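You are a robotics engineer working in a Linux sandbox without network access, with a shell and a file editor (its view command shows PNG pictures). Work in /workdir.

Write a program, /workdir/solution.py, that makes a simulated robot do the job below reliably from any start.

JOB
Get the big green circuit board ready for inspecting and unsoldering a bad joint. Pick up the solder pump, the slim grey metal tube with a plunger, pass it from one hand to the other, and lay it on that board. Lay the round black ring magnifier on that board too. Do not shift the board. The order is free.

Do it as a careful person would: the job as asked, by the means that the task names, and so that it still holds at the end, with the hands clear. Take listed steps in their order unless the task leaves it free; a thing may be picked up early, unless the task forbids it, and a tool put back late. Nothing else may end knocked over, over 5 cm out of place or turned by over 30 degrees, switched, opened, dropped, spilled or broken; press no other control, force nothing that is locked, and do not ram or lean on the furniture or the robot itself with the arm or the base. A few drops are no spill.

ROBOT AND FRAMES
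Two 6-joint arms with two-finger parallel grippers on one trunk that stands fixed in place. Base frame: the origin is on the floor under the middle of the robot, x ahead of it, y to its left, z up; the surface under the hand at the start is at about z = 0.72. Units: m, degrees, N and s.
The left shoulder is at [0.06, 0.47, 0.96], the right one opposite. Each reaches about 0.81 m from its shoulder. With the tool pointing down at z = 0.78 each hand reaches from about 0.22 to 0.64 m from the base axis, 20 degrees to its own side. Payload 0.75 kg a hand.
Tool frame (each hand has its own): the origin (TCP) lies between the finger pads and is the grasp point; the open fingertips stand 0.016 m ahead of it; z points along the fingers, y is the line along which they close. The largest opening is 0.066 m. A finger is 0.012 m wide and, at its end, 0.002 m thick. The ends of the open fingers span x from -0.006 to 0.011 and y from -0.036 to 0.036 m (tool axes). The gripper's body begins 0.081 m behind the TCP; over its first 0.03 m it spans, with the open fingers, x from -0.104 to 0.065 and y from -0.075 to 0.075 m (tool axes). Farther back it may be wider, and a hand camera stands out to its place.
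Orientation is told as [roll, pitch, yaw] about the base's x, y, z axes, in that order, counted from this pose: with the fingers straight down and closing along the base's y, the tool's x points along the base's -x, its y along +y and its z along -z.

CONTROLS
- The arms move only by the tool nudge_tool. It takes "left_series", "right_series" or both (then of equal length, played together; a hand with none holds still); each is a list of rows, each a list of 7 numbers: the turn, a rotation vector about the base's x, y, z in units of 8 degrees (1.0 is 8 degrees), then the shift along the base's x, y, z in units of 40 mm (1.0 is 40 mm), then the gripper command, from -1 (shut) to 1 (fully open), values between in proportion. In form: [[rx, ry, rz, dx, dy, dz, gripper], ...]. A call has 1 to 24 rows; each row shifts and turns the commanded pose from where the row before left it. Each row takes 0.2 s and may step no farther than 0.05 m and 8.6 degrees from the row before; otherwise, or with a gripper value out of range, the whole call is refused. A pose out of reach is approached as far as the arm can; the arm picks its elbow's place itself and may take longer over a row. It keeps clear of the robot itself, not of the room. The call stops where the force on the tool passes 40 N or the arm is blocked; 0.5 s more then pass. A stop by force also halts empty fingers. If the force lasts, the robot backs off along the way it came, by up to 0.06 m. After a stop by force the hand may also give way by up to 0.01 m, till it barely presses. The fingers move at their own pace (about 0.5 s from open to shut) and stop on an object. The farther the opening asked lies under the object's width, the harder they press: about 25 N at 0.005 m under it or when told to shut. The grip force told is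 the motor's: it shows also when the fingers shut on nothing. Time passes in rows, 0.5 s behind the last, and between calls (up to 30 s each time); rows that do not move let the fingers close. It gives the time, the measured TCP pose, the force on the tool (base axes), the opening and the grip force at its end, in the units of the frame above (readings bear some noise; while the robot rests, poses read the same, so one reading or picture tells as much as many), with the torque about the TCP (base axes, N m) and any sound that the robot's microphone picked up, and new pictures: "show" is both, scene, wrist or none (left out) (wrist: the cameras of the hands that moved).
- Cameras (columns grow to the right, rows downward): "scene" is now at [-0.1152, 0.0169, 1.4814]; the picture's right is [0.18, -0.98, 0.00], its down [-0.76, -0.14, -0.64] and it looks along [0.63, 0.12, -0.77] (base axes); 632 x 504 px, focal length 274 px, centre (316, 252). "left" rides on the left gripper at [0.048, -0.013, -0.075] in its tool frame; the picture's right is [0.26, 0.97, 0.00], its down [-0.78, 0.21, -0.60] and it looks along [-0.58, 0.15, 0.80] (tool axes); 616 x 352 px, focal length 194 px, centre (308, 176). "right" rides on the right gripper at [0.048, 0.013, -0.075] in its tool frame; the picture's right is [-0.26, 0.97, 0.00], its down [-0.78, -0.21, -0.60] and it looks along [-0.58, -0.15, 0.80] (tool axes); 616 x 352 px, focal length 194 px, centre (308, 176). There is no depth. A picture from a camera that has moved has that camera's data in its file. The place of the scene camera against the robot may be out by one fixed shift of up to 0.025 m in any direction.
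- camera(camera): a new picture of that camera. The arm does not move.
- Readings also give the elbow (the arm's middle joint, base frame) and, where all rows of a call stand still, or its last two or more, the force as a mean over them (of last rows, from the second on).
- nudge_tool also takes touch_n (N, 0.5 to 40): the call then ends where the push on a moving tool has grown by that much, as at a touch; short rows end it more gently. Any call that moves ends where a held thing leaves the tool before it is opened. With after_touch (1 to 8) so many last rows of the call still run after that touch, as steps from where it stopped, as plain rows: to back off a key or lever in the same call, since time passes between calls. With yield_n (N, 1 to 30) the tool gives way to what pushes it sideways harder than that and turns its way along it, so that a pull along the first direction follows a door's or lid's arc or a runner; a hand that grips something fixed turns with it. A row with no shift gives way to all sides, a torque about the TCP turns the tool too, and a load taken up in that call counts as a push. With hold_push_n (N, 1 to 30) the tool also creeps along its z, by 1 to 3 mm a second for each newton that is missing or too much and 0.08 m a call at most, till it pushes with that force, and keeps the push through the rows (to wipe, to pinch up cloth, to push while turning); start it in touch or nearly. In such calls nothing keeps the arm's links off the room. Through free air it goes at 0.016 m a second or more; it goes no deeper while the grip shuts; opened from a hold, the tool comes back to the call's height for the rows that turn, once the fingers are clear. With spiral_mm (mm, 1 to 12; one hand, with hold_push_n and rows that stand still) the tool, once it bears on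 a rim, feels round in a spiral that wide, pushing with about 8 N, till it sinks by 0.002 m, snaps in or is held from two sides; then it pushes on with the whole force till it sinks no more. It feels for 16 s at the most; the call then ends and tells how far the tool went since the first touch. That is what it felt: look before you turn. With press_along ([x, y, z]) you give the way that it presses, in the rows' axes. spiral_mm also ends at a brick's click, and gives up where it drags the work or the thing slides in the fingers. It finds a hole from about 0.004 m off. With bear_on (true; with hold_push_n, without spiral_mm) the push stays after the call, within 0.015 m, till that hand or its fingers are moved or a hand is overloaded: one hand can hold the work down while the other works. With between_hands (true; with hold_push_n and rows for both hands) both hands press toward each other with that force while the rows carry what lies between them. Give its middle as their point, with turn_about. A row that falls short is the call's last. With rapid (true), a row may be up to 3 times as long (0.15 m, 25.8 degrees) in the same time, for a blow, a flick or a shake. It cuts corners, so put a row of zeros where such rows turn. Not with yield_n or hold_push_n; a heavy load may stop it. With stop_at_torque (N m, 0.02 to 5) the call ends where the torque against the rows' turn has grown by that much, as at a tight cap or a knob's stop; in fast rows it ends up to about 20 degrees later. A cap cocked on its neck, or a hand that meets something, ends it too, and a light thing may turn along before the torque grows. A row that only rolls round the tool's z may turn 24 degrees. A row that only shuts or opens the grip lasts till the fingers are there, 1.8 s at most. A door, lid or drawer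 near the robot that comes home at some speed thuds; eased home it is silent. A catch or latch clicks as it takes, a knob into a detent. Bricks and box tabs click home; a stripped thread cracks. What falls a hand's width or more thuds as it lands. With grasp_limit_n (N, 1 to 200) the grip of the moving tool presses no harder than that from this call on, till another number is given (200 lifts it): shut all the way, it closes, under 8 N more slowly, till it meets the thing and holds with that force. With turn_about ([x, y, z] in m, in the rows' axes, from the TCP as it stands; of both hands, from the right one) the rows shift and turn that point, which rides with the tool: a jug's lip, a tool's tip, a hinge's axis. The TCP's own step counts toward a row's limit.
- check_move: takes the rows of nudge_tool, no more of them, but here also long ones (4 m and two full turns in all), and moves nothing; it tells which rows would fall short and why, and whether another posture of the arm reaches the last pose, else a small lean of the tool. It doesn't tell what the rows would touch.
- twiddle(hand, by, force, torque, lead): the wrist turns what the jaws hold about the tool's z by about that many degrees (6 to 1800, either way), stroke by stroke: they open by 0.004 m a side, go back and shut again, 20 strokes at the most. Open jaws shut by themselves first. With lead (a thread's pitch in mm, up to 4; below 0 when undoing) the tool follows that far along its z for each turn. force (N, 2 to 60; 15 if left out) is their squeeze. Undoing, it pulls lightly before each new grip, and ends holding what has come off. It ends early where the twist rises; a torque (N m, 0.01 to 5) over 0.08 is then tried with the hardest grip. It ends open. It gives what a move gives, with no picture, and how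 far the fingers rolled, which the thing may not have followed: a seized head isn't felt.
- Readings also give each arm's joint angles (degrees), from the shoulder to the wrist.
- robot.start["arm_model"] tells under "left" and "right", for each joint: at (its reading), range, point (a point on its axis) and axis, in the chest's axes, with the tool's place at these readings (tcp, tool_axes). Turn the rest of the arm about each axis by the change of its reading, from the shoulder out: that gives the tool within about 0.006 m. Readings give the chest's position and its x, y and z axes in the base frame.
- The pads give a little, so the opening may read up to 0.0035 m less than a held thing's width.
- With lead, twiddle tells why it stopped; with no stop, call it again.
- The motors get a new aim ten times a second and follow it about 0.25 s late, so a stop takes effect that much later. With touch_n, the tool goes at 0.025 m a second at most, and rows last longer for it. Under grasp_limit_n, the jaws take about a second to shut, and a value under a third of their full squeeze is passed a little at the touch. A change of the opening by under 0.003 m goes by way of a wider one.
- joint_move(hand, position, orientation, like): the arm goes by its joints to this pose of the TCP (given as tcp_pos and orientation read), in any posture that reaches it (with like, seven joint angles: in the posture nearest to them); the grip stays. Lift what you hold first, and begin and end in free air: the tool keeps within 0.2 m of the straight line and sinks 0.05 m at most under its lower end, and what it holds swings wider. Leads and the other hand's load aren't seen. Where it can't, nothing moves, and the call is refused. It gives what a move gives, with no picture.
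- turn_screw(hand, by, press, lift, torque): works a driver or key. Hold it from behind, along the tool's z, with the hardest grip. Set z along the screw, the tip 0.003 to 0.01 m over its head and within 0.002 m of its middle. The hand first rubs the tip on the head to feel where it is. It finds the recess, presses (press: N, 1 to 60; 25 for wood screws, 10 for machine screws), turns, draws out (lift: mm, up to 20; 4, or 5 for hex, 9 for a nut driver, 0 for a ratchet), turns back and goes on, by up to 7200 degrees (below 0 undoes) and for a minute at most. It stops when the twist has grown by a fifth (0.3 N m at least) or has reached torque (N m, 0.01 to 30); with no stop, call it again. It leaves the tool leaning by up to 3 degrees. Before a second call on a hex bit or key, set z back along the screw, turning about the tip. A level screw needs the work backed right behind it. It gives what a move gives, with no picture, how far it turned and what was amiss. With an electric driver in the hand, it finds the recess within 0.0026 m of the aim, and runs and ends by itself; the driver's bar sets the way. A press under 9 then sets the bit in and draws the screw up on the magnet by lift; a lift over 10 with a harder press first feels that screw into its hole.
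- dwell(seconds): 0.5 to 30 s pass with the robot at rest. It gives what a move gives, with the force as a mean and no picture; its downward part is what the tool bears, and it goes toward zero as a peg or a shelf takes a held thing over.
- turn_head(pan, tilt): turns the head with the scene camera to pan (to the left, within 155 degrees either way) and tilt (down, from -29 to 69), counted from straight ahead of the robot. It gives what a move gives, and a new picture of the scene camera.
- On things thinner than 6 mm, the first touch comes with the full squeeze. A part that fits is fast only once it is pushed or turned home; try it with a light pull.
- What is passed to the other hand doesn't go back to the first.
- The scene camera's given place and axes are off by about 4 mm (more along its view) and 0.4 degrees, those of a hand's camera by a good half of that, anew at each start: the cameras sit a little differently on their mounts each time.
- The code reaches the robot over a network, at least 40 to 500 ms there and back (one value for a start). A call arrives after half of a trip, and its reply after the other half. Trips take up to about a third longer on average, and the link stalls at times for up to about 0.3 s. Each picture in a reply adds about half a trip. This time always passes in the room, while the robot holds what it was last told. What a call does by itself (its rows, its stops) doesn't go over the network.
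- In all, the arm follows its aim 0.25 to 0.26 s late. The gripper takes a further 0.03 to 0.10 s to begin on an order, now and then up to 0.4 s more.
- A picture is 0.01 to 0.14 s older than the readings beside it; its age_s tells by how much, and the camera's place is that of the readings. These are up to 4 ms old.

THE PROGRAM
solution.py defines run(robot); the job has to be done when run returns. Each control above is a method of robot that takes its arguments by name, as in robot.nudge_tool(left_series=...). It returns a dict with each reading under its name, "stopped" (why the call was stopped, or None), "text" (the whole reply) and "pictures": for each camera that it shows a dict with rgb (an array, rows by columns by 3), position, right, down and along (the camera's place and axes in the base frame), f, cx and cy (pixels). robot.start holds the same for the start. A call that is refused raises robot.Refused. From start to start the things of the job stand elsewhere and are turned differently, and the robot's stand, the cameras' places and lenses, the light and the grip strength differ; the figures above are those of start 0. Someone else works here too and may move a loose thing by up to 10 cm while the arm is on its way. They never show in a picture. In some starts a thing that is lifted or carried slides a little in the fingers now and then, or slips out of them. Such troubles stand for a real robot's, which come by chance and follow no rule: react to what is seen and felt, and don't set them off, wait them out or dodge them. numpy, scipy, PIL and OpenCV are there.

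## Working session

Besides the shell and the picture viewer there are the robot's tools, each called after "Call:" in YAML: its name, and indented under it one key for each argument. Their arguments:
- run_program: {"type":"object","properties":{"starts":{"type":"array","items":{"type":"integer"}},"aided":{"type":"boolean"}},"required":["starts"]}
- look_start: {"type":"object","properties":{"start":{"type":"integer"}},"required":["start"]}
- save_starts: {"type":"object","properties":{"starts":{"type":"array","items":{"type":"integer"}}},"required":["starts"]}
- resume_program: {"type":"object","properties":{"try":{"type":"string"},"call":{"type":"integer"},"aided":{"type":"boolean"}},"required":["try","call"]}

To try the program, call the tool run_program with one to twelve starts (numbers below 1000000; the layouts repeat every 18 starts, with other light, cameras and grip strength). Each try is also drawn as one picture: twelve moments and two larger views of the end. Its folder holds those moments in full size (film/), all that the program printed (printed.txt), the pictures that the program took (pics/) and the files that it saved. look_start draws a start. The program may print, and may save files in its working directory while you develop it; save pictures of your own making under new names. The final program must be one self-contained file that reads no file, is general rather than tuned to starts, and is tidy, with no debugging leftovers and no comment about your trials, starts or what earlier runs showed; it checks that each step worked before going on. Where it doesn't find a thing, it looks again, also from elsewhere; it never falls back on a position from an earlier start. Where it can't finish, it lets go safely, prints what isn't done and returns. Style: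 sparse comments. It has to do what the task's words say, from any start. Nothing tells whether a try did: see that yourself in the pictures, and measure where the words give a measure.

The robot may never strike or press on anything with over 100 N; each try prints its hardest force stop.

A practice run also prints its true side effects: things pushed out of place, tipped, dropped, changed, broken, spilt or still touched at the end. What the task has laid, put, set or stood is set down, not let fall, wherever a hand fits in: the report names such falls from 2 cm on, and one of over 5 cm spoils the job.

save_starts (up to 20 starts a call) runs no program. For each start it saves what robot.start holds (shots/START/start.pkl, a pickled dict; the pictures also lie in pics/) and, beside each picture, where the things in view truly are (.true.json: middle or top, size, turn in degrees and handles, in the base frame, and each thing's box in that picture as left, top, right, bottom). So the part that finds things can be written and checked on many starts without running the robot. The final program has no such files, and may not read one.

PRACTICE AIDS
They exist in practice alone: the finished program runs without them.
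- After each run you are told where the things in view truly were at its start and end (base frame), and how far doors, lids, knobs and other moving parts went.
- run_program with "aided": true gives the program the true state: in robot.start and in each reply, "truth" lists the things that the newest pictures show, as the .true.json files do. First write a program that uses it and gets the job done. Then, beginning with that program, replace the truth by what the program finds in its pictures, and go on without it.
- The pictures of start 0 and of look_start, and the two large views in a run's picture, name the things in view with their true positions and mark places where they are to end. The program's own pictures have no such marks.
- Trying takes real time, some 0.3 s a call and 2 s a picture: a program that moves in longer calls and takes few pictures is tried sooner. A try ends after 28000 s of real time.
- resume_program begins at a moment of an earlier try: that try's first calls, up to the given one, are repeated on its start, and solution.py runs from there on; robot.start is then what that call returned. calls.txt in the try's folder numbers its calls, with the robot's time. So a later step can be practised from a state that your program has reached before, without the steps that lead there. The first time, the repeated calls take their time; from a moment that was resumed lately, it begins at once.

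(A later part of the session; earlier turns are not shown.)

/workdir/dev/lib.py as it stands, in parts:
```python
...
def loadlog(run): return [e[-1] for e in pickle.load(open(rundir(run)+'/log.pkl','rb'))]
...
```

```bash
cd /workdir/dev; cat p_view.py p_plan.py dbg.py build.sh
```

```text
class View:
    """A picture with its camera, and a mask of what the own fingers and other covers (tool frame) leave free."""

    def __init__(self, picture, arm=None, *covers):
        axes = Rot.from_matrix(np.array([picture[key] for key in ("right", "down", "along")]).T).as_matrix()
        self.arm = arm
        self.camera = Pose(np.array(picture["position"], float), axes)
        if arm:
            self.camera = arm.place @ arm.reading.inverse() @ self.camera
        self.focal = picture["f"]
        self.centre = np.array([picture["cx"], picture["cy"]]) - 0.5
        rgb = cv2.GaussianBlur(picture["rgb"].astype(np.float32), (0, 0), 0.7)
        red, green, blue = np.moveaxis(rgb, -1, 0)
        free = np.ones(red.shape, np.float32)
        if arm:
            for cover in (finger(arm.width, 1), finger(arm.width, -1), *covers):
                points = arm.place.carry(cover)
                points = points[self.camera.local(points)[:, 2] > 0.005]
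                cv2.fillConvexPoly(free, cv2.convexHull(self.project(points).astype(np.int32)), 0)
            free = cv2.erode(free, np.ones((7, 7)))
        self.image = np.dstack([(red + green + blue) / 3, green - red, green - blue, free])

    def project(self, points):
        local = self.camera.local(points)
        return local[..., :2] / np.maximum(local[..., 2:], 1e-3) * self.focal + self.centre

    def sample(self, pixels):
        """Brightness, green less red, green less blue and visibility at these pixels."""
        flat = np.clip(pixels, -9, 9999).astype(np.float32).reshape(-1, 2)
        padded = np.pad(flat, ((0, 1024 - len(flat) % 1024), (0, 0))).reshape(-1, 1024, 2)
        values = cv2.remap(self.image, padded, None, cv2.INTER_LINEAR)
        return values.reshape(-1, 4)[:len(flat)].reshape(*pixels.shape[:-1], 4)

    def colours(self, points, pos, rot):
        return self.sample(self.project(pos[:, None] + points @ rot.transpose(0, 2, 1)))

    def outline(self, shape, pos, rot):
        """Pixels on the outline of a shape in many poses, their outward normals and weights."""
        points, tangents, weights = shape.contour(np.einsum("ni,nij->nj", self.camera.pos - pos, rot))
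        points = pos[:, None] + points @ rot.transpose(0, 2, 1)
        pixels = self.project(points)
        along = self.project(points + 1e-4 * tangents @ rot.transpose(0, 2, 1)) - pixels
        along /= np.linalg.norm(along, axis=-1, keepdims=True) + 1e-12
        return pixels, along[..., ::-1] * [-1, 1], weights

    def edge(self, shape, pixels, normals, gap):
        inner, outer = self.sample(pixels - gap * normals), self.sample(pixels + gap * normals)
        return shape.contrast(inner, outer), np.minimum(inner[..., 3], outer[..., 3]) > 0.99

    def likeness(self, shape, pos, rot):
        light, green, yellow, seen = np.moveaxis(self.colours(shape.FACE, pos, rot), -1, 0)
        share = ((shape.tinted(light, green, yellow) * seen).sum(-1) + 0.5) / (seen.sum(-1) + 0.5)
        return np.minimum(share / shape.PLAIN, 1)

    def score(self, shape, pos, rot, gap=1.5):
        """How well each pose agrees with the picture, from 0 to 1, and what share of it is in view."""
        pixels, normals, weights = self.outline(shape, pos, rot)
        contrast, seen = self.edge(shape, pixels, normals, gap)
        agree = contrast**2 / (contrast**2 + 1)
        total = weights.sum(-1)
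        visible = (weights * seen).sum(-1)
        value = ((weights * seen * agree).sum(-1) + 0.04 * total) / (visible + 0.12 * total)
        return value * self.likeness(shape, pos, rot), visible / total

    def extent(self, shape, pose):
        """The weight of the outline that is in view."""
        pixels, _, weights = self.outline(shape, pose.pos[None], pose.rot[None])
        return (weights * self.sample(pixels)[..., 3]).sum()

    def unrest(self, shape, pos, rot):
        """The share of the ground round each pose that is patterned rather than plain."""
        here = self.colours(shape.HALO, pos, rot)
        beside = np.roll(here, 1, 1)
        step = np.abs(here - beside)[..., :3].sum(-1) / (0.15 * (here + beside)[..., 0] + 4)
        seen = np.minimum(here[..., 3], beside[..., 3]) > 0.99
        return ((seen * step**2 / (step**2 + 1)).sum(-1) + 1) / (seen.sum(-1) + 2)

    def scan(self, shape, places, spacing, count):
        """The best poses for a shape that lies at one of these places, well apart from each other."""
        places = places[self.sample(self.project(places))[:, 3] > 0.5]
        if not len(places):
            return []
        distance = np.median(np.linalg.norm(places - self.camera.pos, axis=1))
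        gap = np.clip(0.7 * spacing * self.focal / distance, 1.2, 5)
        rated = [np.zeros((0, 5))]
        for yaw in shape.YAWS:
            rot = np.tile(turn("z", yaw), (len(places), 1, 1))
            fair = np.flatnonzero(self.likeness(shape, places, rot) > 0.75)
            for first in range(0, len(fair), 2000):
                part = fair[first:first + 2000]
                score, seen = self.score(shape, places[part], rot[part], gap)
                score -= 0.7 * self.unrest(shape, places[part], rot[part]) + (seen < 0.35)
                rated.append(np.c_[score, places[part], np.full(len(part), yaw)])
        rated, best = np.vstack(rated), []
        while len(best) < count and len(rated):
            top = rated[rated[:, 0].argmax()]
            best.append(Pose(top[1:4], turn("z", top[4])))
            rated = rated[np.linalg.norm(rated[:, 1:4] - top[1:4], axis=1) > 0.04]
        return best


class Fit:
    """The pose of a shape in a view, sought around a guess.

    Each row of doubt is one way in which a pose may be off: a shift and a turn, one sigma long.
    """
    EDGE_BIAS = 0.6

    def __init__(self, view, shape, guess, doubt):
        self.view, self.shape, self.guess = view, shape, guess
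        _, sizes, axes = np.linalg.svd(doubt, full_matrices=False)
        self.prior = (sizes[:, None] * axes)[sizes > 1e-6]
        z = self.search(np.zeros(len(self.prior)), 1, 5)
        z = self.search(z, 0.6, 2)
        for reach in (4, 3, 2, 2):
            z, variance = self.refine(z, reach)
        pos, rot = self.poses(z[None])
        self.pose = Pose(pos[0], rot[0])
        self.doubt = np.linalg.cholesky(variance).T @ self.prior
        self.surprise = np.linalg.norm(z)
        (self.score,), (self.seen,) = view.score(shape, pos, rot)
        self.unrest = view.unrest(shape, pos, rot)[0]

    def poses(self, z):
        change = z @ self.prior
        return self.guess.pos + change[:, :3], Rot.from_rotvec(change[:, 3:]).as_matrix() @ self.guess.rot

    def search(self, middle, width, blur):
        """Differential evolution round a middle, from blurred to sharp edges."""
        random = np.random.default_rng(0)
        size = len(middle)

        def rate(z, gap):
            return self.view.score(self.shape, *self.poses(z), gap)[0] - 0.006 * (z**2).sum(1)

        z = middle + width * random.standard_normal((2000, size)) * random.uniform(0.5, 1.5, (2000, 1))
        value = rate(z, blur)
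        for gap, spread in zip(np.geomspace(blur, 1.5, 12), width * np.geomspace(0.5, 0.05, 12)):
            best = z[np.argsort(-value)[:40]]
            parent, a, b = (best[random.integers(40, size=300)] for _ in range(3))
            jitter = spread * random.random((300, 1)) * random.standard_normal((300, size))
            z = np.vstack([best, parent + 0.6 * random.random((300, 1)) * (a - b) + jitter])
            value = rate(z, gap)
        z = np.vstack([middle, z[value.argmax()]])
        return z[rate(z, 1.5).argmax()]

    def refine(self, z, reach):
        """Pulls the outline to the nearest edges by robust least squares; all may lie a little outside or inside."""
        size = len(z)
        pixels, normals, weights = self.view.outline(self.shape, *self.poses(z + 0.01 * np.eye(size + 1, size, -1)))
        slopes = ((pixels[1:] - pixels[0]) * normals[0]).sum(-1).T / 0.01
        slopes = np.c_[slopes, np.full(len(slopes), self.EDGE_BIAS)]
        steps = np.arange(-reach - 1, reach + 1.1, 0.25)
        contrast, seen = self.view.edge(self.shape, pixels[0] + steps[:, None, None] * normals[0], normals[0], 1)
        rows = np.arange(contrast.shape[1])
        peak = (contrast * np.exp(-0.5 * (steps[:, None] / reach)**2)).argmax(0)
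        for _ in range(4):
            near = np.clip(peak + np.array([[0], [-1], [1]]), 0, len(steps) - 1)
            peak = near[contrast[near, rows].argmax(0), rows]
        height, offset = contrast[peak, rows], steps[peak]
        trust = weights[0] * seen.all(0) * (np.abs(offset) <= reach) * height**2 / (height**2 + 1)
        change = np.zeros(size + 1)
        for _ in range(6):
            weight = trust / (1 + ((offset - slopes @ change) / (0.35 * reach))**2)**2
            variance = np.linalg.inv(slopes.T @ (slopes * weight[:, None]) + np.eye(size + 1))
            change = variance @ (slopes.T @ (weight * offset) - np.r_[z, 0])
        return z + change[:size], variance[:size, :size]


def ways(shifts, degrees, axes=np.eye(3)):
    """Rows of doubt: shifts along and turns about the axes."""
    rows = np.diag(np.r_[shifts, np.radians(degrees)]) @ np.kron(np.eye(2), axes.T)
    return rows[rows.any(axis=1)]


def levered(doubt, lever):
    """The same doubt for a shape that lies at lever from the centre of the turns."""
    return np.c_[doubt[:, :3] + np.cross(doubt[:, 3:], lever), doubt[:, 3:]]


def strokes(chains, gap=0.007):
    """Evenly spread points and tangents along chains of corners (mm) that keep the shape on their left."""
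    points, tangents = [], []
    for chain in chains:
        corners = np.pad(chain, ((0, 0), (0, 1))) / 1000
        for a, b in zip(corners, corners[1:]):
            count = max(1, round(np.linalg.norm(b - a) / gap))
            points += [a + (b - a) * (k + 0.5) / count for k in range(count)]
            tangents += [unit(b - a)] * count
    return np.array(points), np.array(tangents)


def patch(radius, *middle):
    """The corners, clockwise, of a round patch or of a track with round ends along these middle points."""
    middle = np.array(middle, float)
    steps = np.diff(middle, axis=0) if len(middle) > 1 else np.array([[1.0, 0]])
    headings = np.unwrap([azimuth(step) for step in steps], period=360)
    corners = []
    for points, angles in ((middle, headings), (middle[::-1], headings[::-1] + 180)):
        corners += [point + radius * circle((a + b) / 2 + 90)[:2] / np.cos(np.radians(a - b) / 2)
                    for point, a, b in zip(points[:-1], np.r_[angles[0], angles], angles)]
        corners += list(points[-1] + radius * circle(angles[-1] + np.array([90, 45, 0, -45]))[:, :2])
    return np.array(corners + corners[:1])


class Bench:
    """The table, the board, the tub on which it lies and what has been laid on it."""
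    TOP = np.array([0.175, 0.09])

    def __init__(self, board):
        self.board = board
        middle = board.carry([-0.002, 0.069, 0])
        self.tub = Pose(np.r_[middle[:2], TABLE + 0.035], turn("z", azimuth(board.rot[:, 0]) + 16))
        self.boxes = [(board @ Pose(-0.019 * UP), [*self.TOP, 0.021]), (self.tub, [0.089, 0.089, 0.035])]
        self.laid = {}

    def clearance(self, points, fixtures=True):
        boxes = self.boxes * fixtures
        for thing, pose in self.laid.items():
            low, high = thing.BULK.min(0), thing.BULK.max(0)
            boxes.append((pose @ Pose((low + high) / 2), (high - low) / 2))
        over = [np.abs(pose.local(points)) - half for pose, half in boxes]
        return min((np.linalg.norm(np.maximum(o, 0), axis=-1).min() for o in over), default=1)

    def on_board(self, point, margin=0.0):
        local = self.board.local(point)
        return (np.abs(local[:2]) < self.TOP - margin).all() and local[2] > -0.03

    def ground(self, point):
        """The frame of the surface under a point."""
        return self.board if self.on_board(point) else Pose(TABLE * UP)

    def lying(self, thing, point, yaw):
        """The pose of a thing that rests on the surface under this point."""
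        ground = self.ground(point)
        turned = turn("z", yaw - azimuth(ground.rot[:, 0]))
        return ground @ Pose(np.r_[ground.local(point)[:2], thing.HEIGHT], turned)

    def places(self, thing, middle, extent):
        """Where a thing could lie within that extent round a point: on the table, and on the board."""
        flat = lattice(middle[:2] - extent, middle[:2] + extent, thing.SPACING)
        low = np.c_[flat, np.full(len(flat), TABLE + thing.HEIGHT)]
        high = self.board.local(np.c_[flat, np.full(len(flat), self.board.pos[2])]) * [1, 1, 0]
        high = self.board.carry(high[(np.abs(high[:, :2]) < self.TOP).all(1)] + thing.HEIGHT * UP)
        return low[np.abs(self.tub.local(low)[:, :2]).max(1) > 0.089], high


def cheapest(options, surcharge, what):
    """The option (cost, ...) whose cost and surcharge are least together."""
    best, least = None, np.inf
    for cost, *option in sorted(options, key=lambda option: option[0]):
        if cost >= least:
            break
        total = cost + surcharge(*option)
        if total < least:
            best, least = option, total
    if best is None:
        raise Unplanned("found no way to " + what)
    note('   plan', what, 'cost %.2f' % least)  # dbg
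    return best


def crowding(clearance, wanted=0.025):
    return np.inf if clearance < 0.003 else 6 * max(0, 1 - clearance / wanted)**2


def plan_look(bench, arm, point):
    """A place from which the hand's camera sees the ground round a point."""
    radial, points = azimuth(point - arm.shoulder), arm.bulk()
    options = [((pitch / 25)**2 + (aside / 40)**2 + 20 * away,
                Pose(point, tool(radial + aside, pitch)) @ Pose(np.array([0.03, 0, -away])))
               for pitch, aside, away in product(range(-8, 49, 8), (0, -30, 30), (0.14, 0.17, 0.2, 0.24))]

    def surcharge(place):
        return arm.strain(place) + crowding(bench.clearance(place.carry(points)), 0.04)

    return cheapest(options, surcharge, "look there")[0]


def plan_grip(bench, arm, thing, pose):
    """The place of the tool, relative to a lying thing, at which to shut the fingers."""
    on_board = bench.on_board(pose.pos)
    tips = np.vstack([finger(thing.OPENING if on_board else thing.WIDTH, side) for side in (1, -1)])
    floor = (0.004 if on_board else thing.FLOOR) - thing.HEIGHT
    options = []
    for cost, point, rot in thing.grips():
        grip = Pose(point - rot @ PAD, rot).backed(TIP - thing.DEPTH)
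        shallow = max(0, (floor - grip.carry(tips)[:, 2].min()) / -rot[2, 2])
        options.append((cost + 3 * (shallow / 0.004)**2, grip.backed(shallow)))
    points = hand(thing.OPENING)
    points = points[points[:, 2] < -0.02] if on_board else points

    def surcharge(grip):
        way = [(pose @ grip).backed(away) for away in (0, 0.025, 0.05, STANDOFFS[0])]
        strain = arm.strain(way[0], way[-1])
        if strain == np.inf:
            return strain
        return strain + crowding(min(bench.clearance(place.carry(points)) for place in way))

    return cheapest(options, surcharge, "grip the " + thing.NAME)[0]


def plan_way_out(bench, arm):
    """The level shift after which the held thing can rise past the board and the tub."""
    points = arm.place.carry(arm.bulk())

    def room(shift, heights):
        return min(bench.clearance(points + shift + height * UP) for height in heights)

    now = room(0, [0.008])
    options = [(length * 20, length * way) for length in np.arange(0.015, 0.13, 0.015)
               for way in circle(np.arange(0, 360, 20))]

    def surcharge(shift):
        if room(shift / 2, [0.008]) < 0.8 * min(now, 0.02):
            return np.inf
        return arm.strain(arm.place.moved(shift)) + crowding(room(shift, np.arange(0.01, 0.11, 0.015)))

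    return cheapest([(0, np.zeros(3))] + options, surcharge, "lift it clear")[0]


def plan_meeting(bench, giver, taker):
    """Where the giver holds the pump, low over the board, and the taker's place relative to the pump."""
    side, hold = SIDES[taker.side], giver.hold
    flip = 180 * (hold.rot[0, 0] > 0)
    pitch, given, taking = Pump.pitch(hold), giver.bulk(), hand(0.05)
    along = np.clip(hold.local(PAD)[0] - 0.042, -0.025, -0.019)
    options = []
    for yaw, roll, apart, height in product(range(-40, 41, 10), range(30, 71, 5), (105, 115), (0.058, 0.07, 0.085)):
        rot = turn("ZX", [yaw, side * roll]) @ tool(flip, pitch)
        give = Pose(bench.board.carry(Pump.SPOT + [-0.008, -0.008, height]) - rot @ hold.carry(Pump.MIDDLE), rot)
        rot = tool(yaw, 12, side * (roll - apart))
        take = Pose((give @ hold).carry([along, 0, 0]) - rot @ PAD, rot).backed(TIP - Pump.DEPTH)
        options.append((((yaw + 15 * side) / 40)**2 + (115 - apart) / 30 + 40 * height, give, take))

    def surcharge(give, take):
        strain = giver.strain(give, give.backed(0.08)) + taker.strain(take, take.backed(0.07), take.backed(0.12))
        if strain == np.inf:
            return strain
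        return strain + crowding(bench.clearance(np.vstack([give.carry(given), take.carry(taking)])), 0.04)

    give, take = cheapest(options, surcharge, "bring the hands together")
    return give, (give @ hold).inverse() @ take


def plan_rest(bench, arm, ground, spots):
    """The place of the tool at which the held thing comes to rest on one of the spots, given as (cost, point)."""
    thing, points = arm.thing, arm.bulk()
    middle = arm.hold.carry(thing.MIDDLE)
    leans = []
    for tilt, roll in product(range(-12, 13, 3), range(-30, 31, 6)):
        rot = tool(0, thing.pitch(arm.hold) + tilt, roll)
        height = -((points - middle) @ rot[2]).min()
        leans.append((((height - thing.HEIGHT) / 0.003)**2 + (tilt / 8)**2 + (roll / 20)**2, rot, height))
    leans = sorted(leans, key=lambda lean: lean[0])[:30]
    turns = {aside: turn("z", aside) for aside in range(-180, 180, 10)}
    options = []
    for far, spot in spots:
        radial = turn("z", azimuth(ground.rot.T @ (ground.carry(spot) - arm.shoulder)))
        options += [(far + cost + (aside / 35)**2, spot + height * UP, radial @ turned @ rot)
                    for (cost, rot, height), (aside, turned) in product(leans, turns.items())]

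    def placed(point, rot):
        return ground @ Pose(point - rot @ middle, rot)

    def surcharge(point, rot):
        place = placed(point, rot)
        strain = arm.strain(place, place.moved(0.06 * UP))
        if strain == np.inf:
            return strain
        return strain + crowding(bench.clearance(place.carry(points), ground is not bench.board))

    return placed(*cheapest(options, surcharge, "lay the " + thing.NAME))


import pickle
NOTES = []
def note(*a): NOTES.append(' '.join(map(str,a)))
class Rec:
    def __init__(s,robot):
        s._r=robot; s.start=robot.start; s.Refused=robot.Refused; s.log=[('start',{},robot.start)]; s.fits=[]; NOTES.clear()
    def __getattr__(s,n):
        f=getattr(s._r,n)
        def g(**k):
            r=f(**k); s.log.append((n,k,r)); return r
        return g
def dbg(job, fit, good, held=False):
    view,shape=fit.view,fit.shape
    k=len(job.robot.log)-1; arm=view.arm; side=arm.side if arm else 'scene'
    txt='%d %s %s %.2f u%.2f s%.2f z%.1f%s'%(k,side[0],shape.NAME.split()[-1][:4],fit.score,fit.unrest,fit.seen,fit.surprise,'' if good else ' BAD')
    if shape is Board: more='bias %s skew %s'%(np.round(arm.bias*1000,1),np.round(Rot.from_matrix(arm.skew).as_rotvec(degrees=True),1))
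    elif held: h=arm.place.inverse()@fit.pose; more='hold %s s %.1f pitch %.1f w %.1f'%(np.round(h.pos*1000,1),h.local(PAD)[0]*1000,shape.pitch(h),arm.width*1000)
    else: more='at %s yaw %.0f d %s'%(np.round(fit.pose.pos*1000),azimuth(fit.pose.rot[:,0]),np.round((fit.pose.pos-fit.guess.pos)*1000,1))
    note(txt,more)
    px,_,w=view.outline(shape,fit.pose.pos[None],fit.pose.rot[None])
    job.robot.fits.append(dict(k=k,side=side,shape=shape.NAME,txt=txt,px=px[0][w[0]>0],good=good,pose=tuple(fit.pose),guess=tuple(fit.guess),doubt=fit.doubt,place=tuple(arm.place) if arm else None,score=fit.score,unrest=fit.unrest,seen=fit.seen,held=bool(held),camera=tuple(view.camera),arm=dict(bias=arm.bias,skew=arm.skew,spread=arm.spread,gauged=tuple(arm.gauged)) if arm else None))
def dbg_end(job):
    open('dbg.txt','w').write('\n'.join(NOTES)+'\n')
    pickle.dump(job.robot.log,open('log.pkl','wb')); pickle.dump((job.robot.fits,tuple(job.bench.board) if job.bench else None),open('fits.pkl','wb'))
#!/bin/bash
# build.sh [final]
cd /workdir/dev
if [ "$1" = final ]; then cat p_motion.py p_view.py p_things.py p_plan.py p_job.py | grep -v '# dbg$' > ../solution.py
else cat p_motion.py p_view.py p_things.py p_plan.py p_job.py dbg.py > ../solution.py; fi
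python -m py_compile ../solution.py && wc -l ../solution.py; rm -rf ../__pycache__
```

```bash
cd /workdir/dev; cat gp.py bs.py; python gp.py '011*'; python bs.py '011*'; ls ../runs
```

```text
# estimated against true heights during the lay
from lib import *
for run in sorted(glob.glob('/workdir/runs/'+sys.argv[1])):
    name=os.path.basename(run); log=loadlog(name); fits,board=loadfits(name); board=Pose(*board)
    for thing in (Pump,Ring):
        F=[f for f in fits if f['held'] and f['shape']==thing.NAME and f['side']=='left' and board.local(f['pose'][0])[2]<0.028 and abs(board.local(f['pose'][0])[1])<0.08 and board.local(f['pose'][0])[2]>0]
        if not F: continue
        end=tru(log,len(log)-1,thing.NAME); b=tru(log,0,'green circuit board'); B=Pose(np.r_[b['centre'][:2],0.801],turn('ZYX',[-16,1,2.5]))
        rest=B.local(np.array(end['centre']))[2]; t='%s %s rest %.1f'%(name,thing.NAME[:4],rest*1000)
        E=[]
        for f in F:
            est=board.local(f['pose'][0])[2]; true=B.local(np.array(tru(log,f['k'],thing.NAME)['centre']))[2]; E.append(est-true)
        f=F[-1]; arm=armat(log,f['k'],'left'); place=Pose(*f['place']); tips=board.local(place.carry(hand(thing.WIDTH+RELEASE)))[:,2].min()
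        low=board.local(Pose(*f['pose']).carry(thing.BULK))[:,2].min()
        print(t,'est-true',np.round(np.array(E)*1000,1),'tips %.1f low %.1f'%(tips*1000,low*1000),'true gap %.1f'%((true-rest)*1000))
# when did the board move?
from lib import *
for run in sorted(glob.glob('/workdir/runs/'+sys.argv[1])):
    log=loadlog(os.path.basename(run)); last=None; out=[]
    for k,r in enumerate(log):
        for t in r.get('truth') or []:
            if t['name']=='green circuit board':
                cur=(*np.round(np.array(t['centre'])*1000,1),t['yaw'],t.get('tilt'))
                if last and cur!=last: out.append('%d:%s'%(k,np.round(np.subtract(cur,last),1)))
                last=cur
    print(os.path.basename(run),*out)
011_start37 sold rest 9.5 est-true [ 0.8  0.8 -0.1] tips 3.2 low 2.6 true gap 3.9
011_start37 ring rest 7.1 est-true [3.6 3.2 3.3] tips 6.9 low 3.4 true gap 1.0
011_start39 sold rest 9.5 est-true [0.1 0.7 1.5] tips 4.3 low 2.5 true gap 2.8
011_start39 ring rest 7.1 est-true [3.5 4.5 4.5] tips 4.3 low 3.1 true gap 0.0
011_start43 sold rest 9.4 est-true [3.4 2.6 2.7] tips 2.6 low 2.3 true gap 1.0
011_start43 ring rest 7.6 est-true [2.7 3.4 2.9] tips 4.8 low 3.2 true gap 1.1
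011_start44 sold rest 8.2 est-true [-0.6  0.2  0.2  0.1] tips 4.7 low 3.4 true gap 5.2
011_start44 ring rest 6.2 est-true [2.4 2.8 3.2] tips 4.9 low 3.0 true gap 2.0
011_start45 sold rest 9.3 est-true [2.6 2.6 3. ] tips 3.5 low 3.8 true gap 3.0
011_start45 ring rest 7.4 est-true [3.2 3.3 2.8] tips 8.6 low 2.7 true gap 1.0
011_start46 sold rest 8.2 est-true [-0.6 -0.2  0.1 -1. ] tips 1.9 low -1.8 true gap 2.0
011_start46 ring rest 6.2 est-true [3.1 2.8 2.6] tips 4.0 low 2.6 true gap 2.0
011_start37
011_start39 64:[ 0.  0.  0.  0. -1.] 65:[0. 0. 0. 0. 1.]
011_start43 32:[ 0.  0. -1.  0. -1.] 33:[-3. -1.  1.  2.  0.] 34:[0. 0. 0. 0. 1.]
011_start44 58:[ 0.  0.  0.  0. -1.]
011_start45 34:[-1.  0. -1.  1. -1.] 35:[0. 0. 1. 0. 1.]
011_start46 53:[ 0.  0.  0.  0. -1.]
002_start0
003_start4
004_start11
004_start3
005_start1
005_start2
006_start11
006_start17
006_start5
007_start18
007_start19
007_start20
007_start21
007_start22
007_start23
007_start24
007_start25
007_start26
008_start36
009_start37
009_start38
009_start39
009_start40
009_start41
009_start42
010_start36
010_start37
010_start39
010_start40
010_start42
011_start37
011_start39
011_start43
011_start44
011_start45
011_start46
```

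```bash
cd /workdir/dev; cat lib.py tt.py; cat ../runs/011_start39/printed.txt | head -40; grep -n SETBACK ../runs/01*/dbg.txt
```

```text
import pickle,json,glob,os,time,sys
from PIL import Image
for _f in ('p_motion','p_view','p_things','p_plan','p_job','dbg'):
    exec(compile(open(f'/workdir/dev/{_f}.py').read(),_f+'.py','exec'))
np.set_printoptions(precision=4,suppress=True,linewidth=200)
def start(i): return pickle.load(open(f'/workdir/shots/{i}/start.pkl','rb'))
def truth(i):
    T={}
    for c in ('scene','left','right'):
        for t in json.load(open(f'/workdir/shots/{i}/pics/000_{c}.true.json'))['things']: T.setdefault(t['name'],t)
    return T
def rundir(run): return sorted(glob.glob(f'/workdir/runs/*{run}'))[-1]
def loadlog(run): return [e[-1] for e in pickle.load(open(rundir(run)+'/log.pkl','rb'))]
def loadfits(run): return pickle.load(open(rundir(run)+'/fits.pkl','rb'))
def armat(log,k,side):
    a=Arm(side,log[0])
    a.read(next(r for r in log[k::-1] if side+'_tcp_pos' in r)); return a
def tru(log,k,name):
    for r in log[k::-1]:
        for t in r.get('truth') or []:
            if t['name']==name: return t
def dots(o,px,col,scale=1):
    for p in px:
        if abs(p).max()<3000: cv2.circle(o,tuple(int(x) for x in ((p+.5)*scale-.5)*8),7,col,-1,cv2.LINE_AA,3)
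def draw(pic,view,items,gamma=0.7,scale=1,crop=None,label=''):
    o=(255*(pic['rgb']/255.)**gamma).astype('u1')
    m=view.image[...,3]<0.5; o[m]=o[m]*0.7+np.array([0,0,60])
    o=cv2.resize(o,None,fx=scale,fy=scale,interpolation=cv2.INTER_CUBIC)
    for shape,pose,col in items:
        px,n,w=view.outline(shape,pose[0][None],pose[1][None]); dots(o,px[0][w[0]>0],col,scale)
    if crop is not None:
        c=view.project(crop[0])*scale; o=cv2.getRectSubPix(o,(crop[1],crop[1]),tuple(float(x) for x in np.round(c)))
    cv2.putText(o,label,(3,o.shape[0]-5),0,0.45,(255,255,0),1)
    return o
def sheet(ims,cols,out='/workdir/dev/m.png'):
    h=max(i.shape[0] for i in ims); w=max(i.shape[1] for i in ims)
    W=np.zeros((h*((len(ims)+cols-1)//cols),w*cols,3),'u1')
    for k,i in enumerate(ims): W[k//cols*h:k//cols*h+i.shape[0],k%cols*w:k%cols*w+i.shape[1]]=i
    Image.fromarray(W).save(out)
PAL=[(220,0,0),(0,150,0),(0,0,230),(200,130,0),(160,0,180),(0,160,170),(90,90,90),(255,100,160),(120,180,0),(0,0,0),(130,70,20),(80,140,255)]
def scatter(groups,xl,yl,title='',size=(300,300),grid=(1,1)):
    w,h=size; o=np.full((h,w,3),255,'u1'); X=lambda x:int((x-xl[0])/(xl[1]-xl[0])*w); Y=lambda y:int(h-(y-yl[0])/(yl[1]-yl[0])*h)
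    for x in np.arange(np.ceil(xl[0]/grid[0])*grid[0],xl[1],grid[0]): cv2.line(o,(X(x),0),(X(x),h),(120,)*3 if abs(x)<1e-9 else (220,)*3); cv2.putText(o,'%g'%round(x,3),(X(x)+1,h-3),0,0.3,(0,0,0),1)
    for y in np.arange(np.ceil(yl[0]/grid[1])*grid[1],yl[1],grid[1]): cv2.line(o,(0,Y(y)),(w,Y(y)),(120,)*3 if abs(y)<1e-9 else (220,)*3); cv2.putText(o,'%g'%round(y,3),(2,Y(y)-1),0,0.3,(0,0,0),1)
    for i,(xs,ys) in enumerate(groups):
        for x,y in zip(xs,ys): cv2.circle(o,(X(np.clip(x,*xl)),Y(np.clip(y,*yl))),2,PAL[i%12],-1)
    cv2.putText(o,title,(30,14),0,0.45,(0,0,0),1); cv2.rectangle(o,(0,0),(w-1,h-1),(0,0,0)); return o
# tt.py run k0 k1 : readings and truth per call
from lib import *
run=sys.argv[1]; k0,k1=map(int,sys.argv[2:4]); raw=pickle.load(open(rundir(run)+'/log.pkl','rb')); log=[e[-1] for e in raw]
for k in range(k0,min(k1+1,len(log))):
    r=log[k]; t='%d'%k
    for s in SIDES:
        if s+'_series' in raw[k][1] and s+'_tcp_pos' in r: t+=' %s %s %s w%.1f g%.0f F%s'%(s[0],np.round(np.array(r[s+'_tcp_pos'])*1000).astype(int),np.round(r[s+'_orientation']).astype(int),r[s+'_gripper_width']*1000,r[s+'_finger_force'],np.round(r[s+'_ft_force']).astype(int))
    for x in r.get('truth') or []:
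        if x['name'] in ('solder pump','ring magnifier','green circuit board'): t+=' | %s %s y%.0f t%s'%(x['name'].split()[-1][:4],np.round(np.array(x['centre'])*1000).astype(int),x['yaw'],x.get('tilt'))
    ex={a:b for a,b in r.items() if not any(w in a for w in ('left','right','clock','pictures','text','truth','chest','head')) and b}
    print(t,ex or '')
Setback: the solder pump slipped out
../runs/010_start37/dbg.txt:30:## SETBACK 11 the solder pump slipped out
../runs/010_start40/dbg.txt:74:## SETBACK 40 the ring magnifier is no longer where it was
../runs/010_start42/dbg.txt:73:## SETBACK 37 the ring magnifier is no longer where it was
../runs/011_start39/dbg.txt:26:## SETBACK 12 the solder pump slipped out
../runs/011_start44/dbg.txt:71:## SETBACK 39 the ring magnifier is no longer where it was
```

```bash
cd /workdir/dev; python tt.py 011_start39 8 14; python - <<'E'
from lib import *
for run in ['009_start40','009_start39','010_start37','009_start37']:
    log=loadlog(run)
    for k,r in enumerate(log):
        if r.get('stopped') or any('sound' in a for a in r): print(run,k,r.get('stopped'),{a:b for a,b in r.items() if 'sound' in a}, r['text'][:400].replace('\n',' | '))
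E
cat ../runs/011_start39/calls.txt | head -20; ls ../runs/011_start39
```

```text
8 r [ 465 -382  744] [  0   2 -71] w36.0 g0 F[-9 -2  5] | pump [ 457 -361  730] y112 t0 | boar [503 -67 785] y-106 t3 | magn [385 158 728] y-149 t0 
9 r [ 467 -382  742] [  0   2 -72] w27.9 g0 F[-8 -3  6] | pump [ 457 -361  730] y112 t0 | boar [503 -67 785] y-106 t3 | magn [385 158 728] y-149 t0 
10 r [ 468 -382  742] [  0   2 -72] w17.9 g29 F[-13  -3   5] | pump [ 459 -360  730] y112 t0 | boar [503 -67 785] y-106 t3 | magn [385 158 728] y-149 t0 
11 r [ 470 -381  783] [  0   2 -72] w0.0 g22 F[-1  0 -9] | pump [ 443 -366  730] y109 t118 | boar [503 -67 785] y-106 t3 | magn [385 158 728] y-149 t0 
12 | pump [ 443 -366  730] y109 t118 | boar [503 -67 785] y-106 t3 | magn [385 158 728] y-149 t0 
13 r [ 470 -381  784] [  0   2 -72] w0.0 g23 F[-6 -2  0] | pump [ 443 -366  730] y109 t118 | boar [503 -67 785] y-106 t3 | magn [385 158 728] y-149 t0 {'stopped': 'stopped in row 1 (right hand): the held thing left the tool; the commanded pose is now the measured one'}
14 r [ 470 -381  783] [  0   2 -72] w0.0 g23 F[-5 -2 -1] | pump [ 443 -366  730] y109 t118 | boar [503 -67 785] y-106 t3 | magn [385 158 728] y-149 t0 
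009_start40 49 stopped in row 6 (left hand): the held thing left the tool; the commanded pose is now the measured one {} clock: 126.2 | left_tcp_pos: [0.5389, 0.1567, 0.8876] | left_orientation: [-0.5, -17.8, -89.2] | left_ft_force: [8.6, -5.0, 2.5] | left_moment: [0.17, 0.31, -0.11] | left_gripper_width: 0.0004 | left_finger_force: 15.8 | left_joint angles: [27.7, 43.1, 0.0, 58.6, 16.8, 70.9, -66.0] | left_elbow: [0.2808, 0.3558, 1.1372] | right_tcp_pos: [0.3731, -0.3854, 1.0205] | right_orientation: [33.5, 2.3, 5.8] | right_ft_force: [
009_start40 66 stopped in row 6 (left hand): the force on the tool passed its limit at 40 N (the readings are from after the stop); the commanded pose is now the measured one {} clock: 172.5 | left_tcp_pos: [0.5529, 0.1547, 0.7317] | left_orientation: [0.7, -21.2, -90.1] | left_ft_force: [7.5, -3.0, 0.1] | left_moment: [0.2, 0.14, -0.08] | left_gripper_width: 0.0652 | left_finger_force: 0.1 | left_joint angles: [26.4, 58.4, 0.0, 61.2, 23.7, 52.5, -76.9] | left_elbow: [0.3155, 0.3472, 1.0634] | right_tcp_pos: [0.3734, -0.385, 1.0204] | right_orientation: [33.4, 2.2, 5.8] | right_ft_force: [-0.2
010_start37 12 stopped in row 1 (right hand): the held thing left the tool; the commanded pose is now the measured one {} clock: 35.2 | left_tcp_pos: [0.3588, 0.3613, 1.0254] | left_orientation: [-30.7, -0.2, -9.6] | left_ft_force: [-1.6, 1.6, -0.3] | left_mean force: [5.87, -1.05, 0.02] | left_moment: [-0.11, 0.22, -0.13] | left_gripper_width: 0.0658 | left_finger_force: 0.1 | left_joint angles: [1.5, -6.9, 0.0, 109.9, 30.6, 82.8, -13.7] | left_elbow: [0.0818, 0.4704, 1.2672] | right_tcp_pos: [0.429, -0.2128, 0.786] | right_orientation: 
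1 4.6 s nudge_tool
2 6.6 s turn_head
3 14.2 s turn_head
4 20.8 s nudge_tool
5 27.3 s nudge_tool
6 30.2 s nudge_tool
7 32.4 s nudge_tool
8 34.2 s nudge_tool
9 35.5 s nudge_tool
10 37.1 s nudge_tool
11 39.4 s nudge_tool
12 39.9 s camera
13 41.2 s nudge_tool
14 42.6 s nudge_tool
15 44.1 s nudge_tool
16 46.8 s nudge_tool
17 51.8 s nudge_tool
18 59.0 s nudge_tool
19 61.8 s nudge_tool
20 64.0 s nudge_tool
calls.txt
dbg.txt
film
film.png
fits.pkl
log.pkl
pics
printed.txt
solution.py
```

```bash
cd /workdir/dev; cat ../runs/011_start43/dbg.txt
```

```text
board [0.63, 0.54, 0.23, 0.23]
2 l boar 0.47 u0.60 s0.69 z1.0 bias [  6.8 -10.7   2.1] skew [-0.5  0.4  2.1]
2 r boar 0.71 u0.60 s0.80 z2.1 bias [ 9.7  8.1 -3.4] skew [-2.  -0.5  5.5]
3 s pump 0.70 u0.18 s1.00 z0.5 at [ 500. -447.  730.] yaw 166 d [2.1 0.8 0. ]
3 s pump 0.68 u0.19 s1.00 z0.3 at [ 472. -440.  730.] yaw -14 d [0.4 0.6 0. ]
3 s pump 0.61 u0.17 s1.00 z1.1 at [ 461. -439.  730.] yaw -12 d [4.6 1.7 0. ]
3 s pump 0.67 u0.16 s1.00 z1.3 at [ 490. -445.  730.] yaw 165 d [6.4 2.8 0. ]
3 s pump 0.50 u0.18 s1.00 z0.8 BAD at [ 608. -204.  730.] yaw -11 d [-1.4 -0.9  0. ]
3 s pump 0.43 u0.21 s1.00 z0.6 BAD at [ 636. -210.  730.] yaw 168 d [-0.1  0.4  0. ]
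3 s pump 0.52 u0.23 s1.00 z0.9 BAD at [ 532. -183.  807.] yaw -11 d [-1.4 -0.5 -0. ]
3 s pump 0.44 u0.25 s1.00 z0.7 BAD at [ 558. -189.  807.] yaw 168 d [-2.5  0.8  0.1]
   plan look there cost 2.80
4 r pump 0.73 u0.19 s1.00 z0.8 at [ 505. -440.  730.] yaw 168 d [ 2.7 -2.2  0.4]
4 r pump 0.57 u0.18 s1.00 z1.4 at [ 479. -434.  736.] yaw -13 d [ 3.9 -4.1  6.2]
4 r pump 0.53 u0.13 s1.00 z1.4 at [ 470. -432.  727.] yaw -13 d [ 8.8 -1.1 -2.6]
4 r pump 0.72 u0.19 s1.00 z2.6 at [ 505. -439.  730.] yaw 168 d [17.1 -1.8  0.2]
4 r pump 0.27 u0.24 s1.00 z1.0 BAD at [ 542. -448.  734.] yaw 168 d [-1.9  3.2  3.6]
4 r pump 0.45 u0.20 s1.00 z2.4 BAD at [ 502. -442.  735.] yaw -8 d [-15.    2.4   5.4]
   plan grip the solder pump cost 0.18
6 r pump 0.71 u0.20 s0.84 z0.4 at [ 505. -440.  733.] yaw 167 d [-0.4 -0.1  3.4]
7 r pump 0.72 u0.25 s0.84 z0.4 at [ 503. -440.  733.] yaw 167 d [-1.9 -0.3 -0.1]
8 r pump 0.71 u0.31 s0.83 z0.2 at [ 502. -440.  733.] yaw 167 d [-0.9 -0.  -0.1]
  grip miss [1.8 0.3 3. ]
  grip miss [-1.7  1.1 -0.7] [-6.1, -0.2, 6.5]
   plan lift it clear cost 0.00
13 r pump 0.68 u0.36 s0.60 z0.9 hold [19.5  1.2  8.1] s 18.0 pitch -3.5 w 18.1
   plan bring the hands together cost 2.82
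17 r boar 0.65 u0.45 s0.26 z1.7 bias [11.1 13.9  1.2] skew [-1.4 -3.2  5.2]
17 r pump 0.63 u0.58 s0.60 z0.5 hold [19.6  1.5  8.6] s 18.3 pitch -4.7 w 18.1
19 l boar 0.65 u0.67 s0.75 z1.7 bias [12.5  2.6  5.1] skew [-0.3  1.2  1.7]
19 l pump 0.61 u0.43 s1.00 z0.9 at [399. -77. 874.] yaw -21 d [-3.1 -0.3 -0.5]
20 l boar 0.58 u0.81 s0.63 z0.8 bias [13.   2.4  6.3] skew [0.3 1.5 1.5]
20 l pump 0.63 u0.46 s1.00 z1.2 at [399. -78. 874.] yaw -21 d [-3.2 -1.5 -0.7]
21 l boar 0.53 u0.67 s0.52 z0.4 bias [13.5  2.5  6.2] skew [0.3 1.8 1.5]
21 l pump 0.62 u0.59 s1.00 z1.3 at [399. -78. 873.] yaw -21 d [-3.6 -1.2 -1. ]
  take miss [-0.2 -0.1 -0.2]
27 l boar 0.54 u0.37 s0.31 z0.4 bias [13.5  2.5  5.7] skew [0.3 1.9 1.4]
27 l pump 0.68 u0.58 s0.69 z1.0 hold [-21.1   0.4  12. ] s -25.2 pitch 13.1 w 20.2
   plan lay the solder pump cost 0.47
28 l boar 0.63 u0.50 s0.34 z0.7 bias [10.6  1.5  4. ] skew [-0.3  1.6  1.7]
28 l pump 0.69 u0.63 s0.67 z0.2 hold [-20.7   0.1  11.8] s -24.8 pitch 13.5 w 20.3
   plan lay the solder pump cost 0.58
29 l boar 0.58 u0.50 s0.31 z0.3 bias [10.6  1.6  3.7] skew [-0.5  1.7  1.8]
29 l pump 0.66 u0.66 s0.68 z0.3 hold [-20.1   0.   11.2] s -24.1 pitch 13.8 w 20.3
  gap 27.0
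30 l boar 0.52 u0.65 s0.30 z0.2 bias [10.5  1.9  3.8] skew [-0.6  1.7  1.7]
30 l pump 0.66 u0.70 s0.69 z0.2 hold [-20.5  -0.2  11.1] s -24.4 pitch 13.4 w 20.3
  gap 11.1
31 l boar 0.48 u0.61 s0.27 z0.7 bias [10.2  2.4  3.1] skew [-0.6  1.7  1.8]
31 l pump 0.63 u0.70 s0.67 z0.5 hold [-20.8  -0.1  11.6] s -24.8 pitch 12.7 w 20.3
  gap 4.6
32 l boar 0.48 u0.62 s0.28 z0.8 bias [10.2  2.1  4. ] skew [-0.5  1.8  1.8]
32 l pump 0.66 u0.66 s0.69 z0.4 hold [-20.8   0.4  12.3] s -24.9 pitch 12.1 w 20.3
  gap 2.3
   plan look there cost 3.21
35 l boar 0.65 u0.60 s0.79 z2.1 bias [15.5  3.4  3.9] skew [-0.1  1.3 -0.1]
35 l pump 0.67 u0.54 s1.00 z1.2 at [418. -64. 812.] yaw -56 d [ 5.8 -0.2 -1.4]
38 s magn 0.78 u0.05 s1.00 z0.6 at [354. 230. 728.] yaw 0 d [-2.2  1.8  0. ]
38 s magn 0.81 u0.28 s1.00 z1.0 at [684. 501. 728.] yaw 0 d [-3.7 -3.5  0. ]
38 s magn 0.61 u0.13 s1.00 z0.1 BAD at [600. 484. 728.] yaw 0 d [0.5 0.5 0. ]
38 s magn 0.44 u0.48 s1.00 z1.1 BAD at [410. -19. 814.] yaw -0 d [-6.5 -2.3 -0.1]
   plan look there cost 2.80
39 l magn 0.80 u0.10 s1.00 z1.1 at [352. 235. 730.] yaw -0 d [ 4.1 -2.8  2. ]
39 l magn 0.46 u0.37 s0.77 z1.1 BAD at [262. 246. 733.] yaw -0 d [-3.1  3.7  4.6]
39 l magn 0.38 u0.42 s0.50 z0.8 BAD at [264. 288. 727.] yaw 0 d [-4.4  1.7 -1.3]
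   plan grip the ring magnifier cost 0.02
40 l magn 0.74 u0.10 s1.00 z0.9 at [353. 231. 733.] yaw 36 d [ 1.3 -4.5  4.6]
41 l magn 0.73 u0.11 s1.00 z0.5 at [353. 230. 733.] yaw 36 d [-0.3 -0.3 -0.1]
42 l magn 0.66 u0.27 s1.00 z0.5 at [354. 231. 731.] yaw 36 d [ 0.8  0.4 -1.1]
  grip miss [-0.4 -0.5  2.9]
  grip miss [-0.3 -1.1 -0.1] [-8.3, 6.4, 8.5]
   plan lift it clear cost 0.00
47 l magn 0.76 u0.23 s0.88 z0.9 hold [ 1.7 -1.2 10.9] s -3.8 pitch 18.6 w 52.5
   plan lay the ring magnifier cost 0.29
50 l boar 0.55 u0.65 s0.57 z1.0 bias [14.2  5.9  5.3] skew [-0.2  1.6 -0.1]
50 l magn 0.83 u0.52 s0.91 z0.7 hold [ 2.2 -0.2 11.7] s -3.6 pitch 18.7 w 52.5
   plan lay the ring magnifier cost 0.29
51 l boar 0.53 u0.65 s0.58 z0.9 bias [13.7  6.7  4.7] skew [-0.1  1.8  0.1]
51 l magn 0.83 u0.44 s0.91 z0.1 hold [ 2.1 -0.3 11.4] s -3.5 pitch 18.5 w 52.5
  gap 25.3
52 l boar 0.52 u0.63 s0.60 z0.4 bias [13.6  6.7  4.3] skew [-0.   1.7 -0.1]
52 l magn 0.80 u0.58 s0.91 z0.2 hold [ 2.1 -0.3 11.2] s -3.6 pitch 19.6 w 52.5
  gap 12.0
53 l boar 0.51 u0.64 s0.60 z0.5 bias [13.3  6.8  4.1] skew [-0.1  1.6 -0.3]
53 l magn 0.79 u0.64 s0.91 z0.4 hold [ 2.1  0.3 10.9] s -3.6 pitch 19.9 w 52.5
  gap 5.6
54 l boar 0.49 u0.65 s0.58 z0.3 bias [13.4  7.   4.2] skew [ 0.   1.6 -0.3]
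54 l magn 0.76 u0.64 s0.91 z0.3 hold [ 1.9 -0.1 11.1] s -3.9 pitch 19.6 w 52.5
  gap 3.2
   plan look there cost 3.20
57 l boar 0.66 u0.74 s0.89 z1.0 bias [15.6  4.   3.9] skew [ 0.   1.5 -0.3]
57 l pump 0.67 u0.58 s1.00 z0.9 at [420. -64. 809.] yaw -56 d [ 1.2  0.1 -4.9]
57 l magn 0.84 u0.52 s1.00 z0.7 at [334. -91. 814.] yaw -65 d [0.6 0.4 3.3]
```

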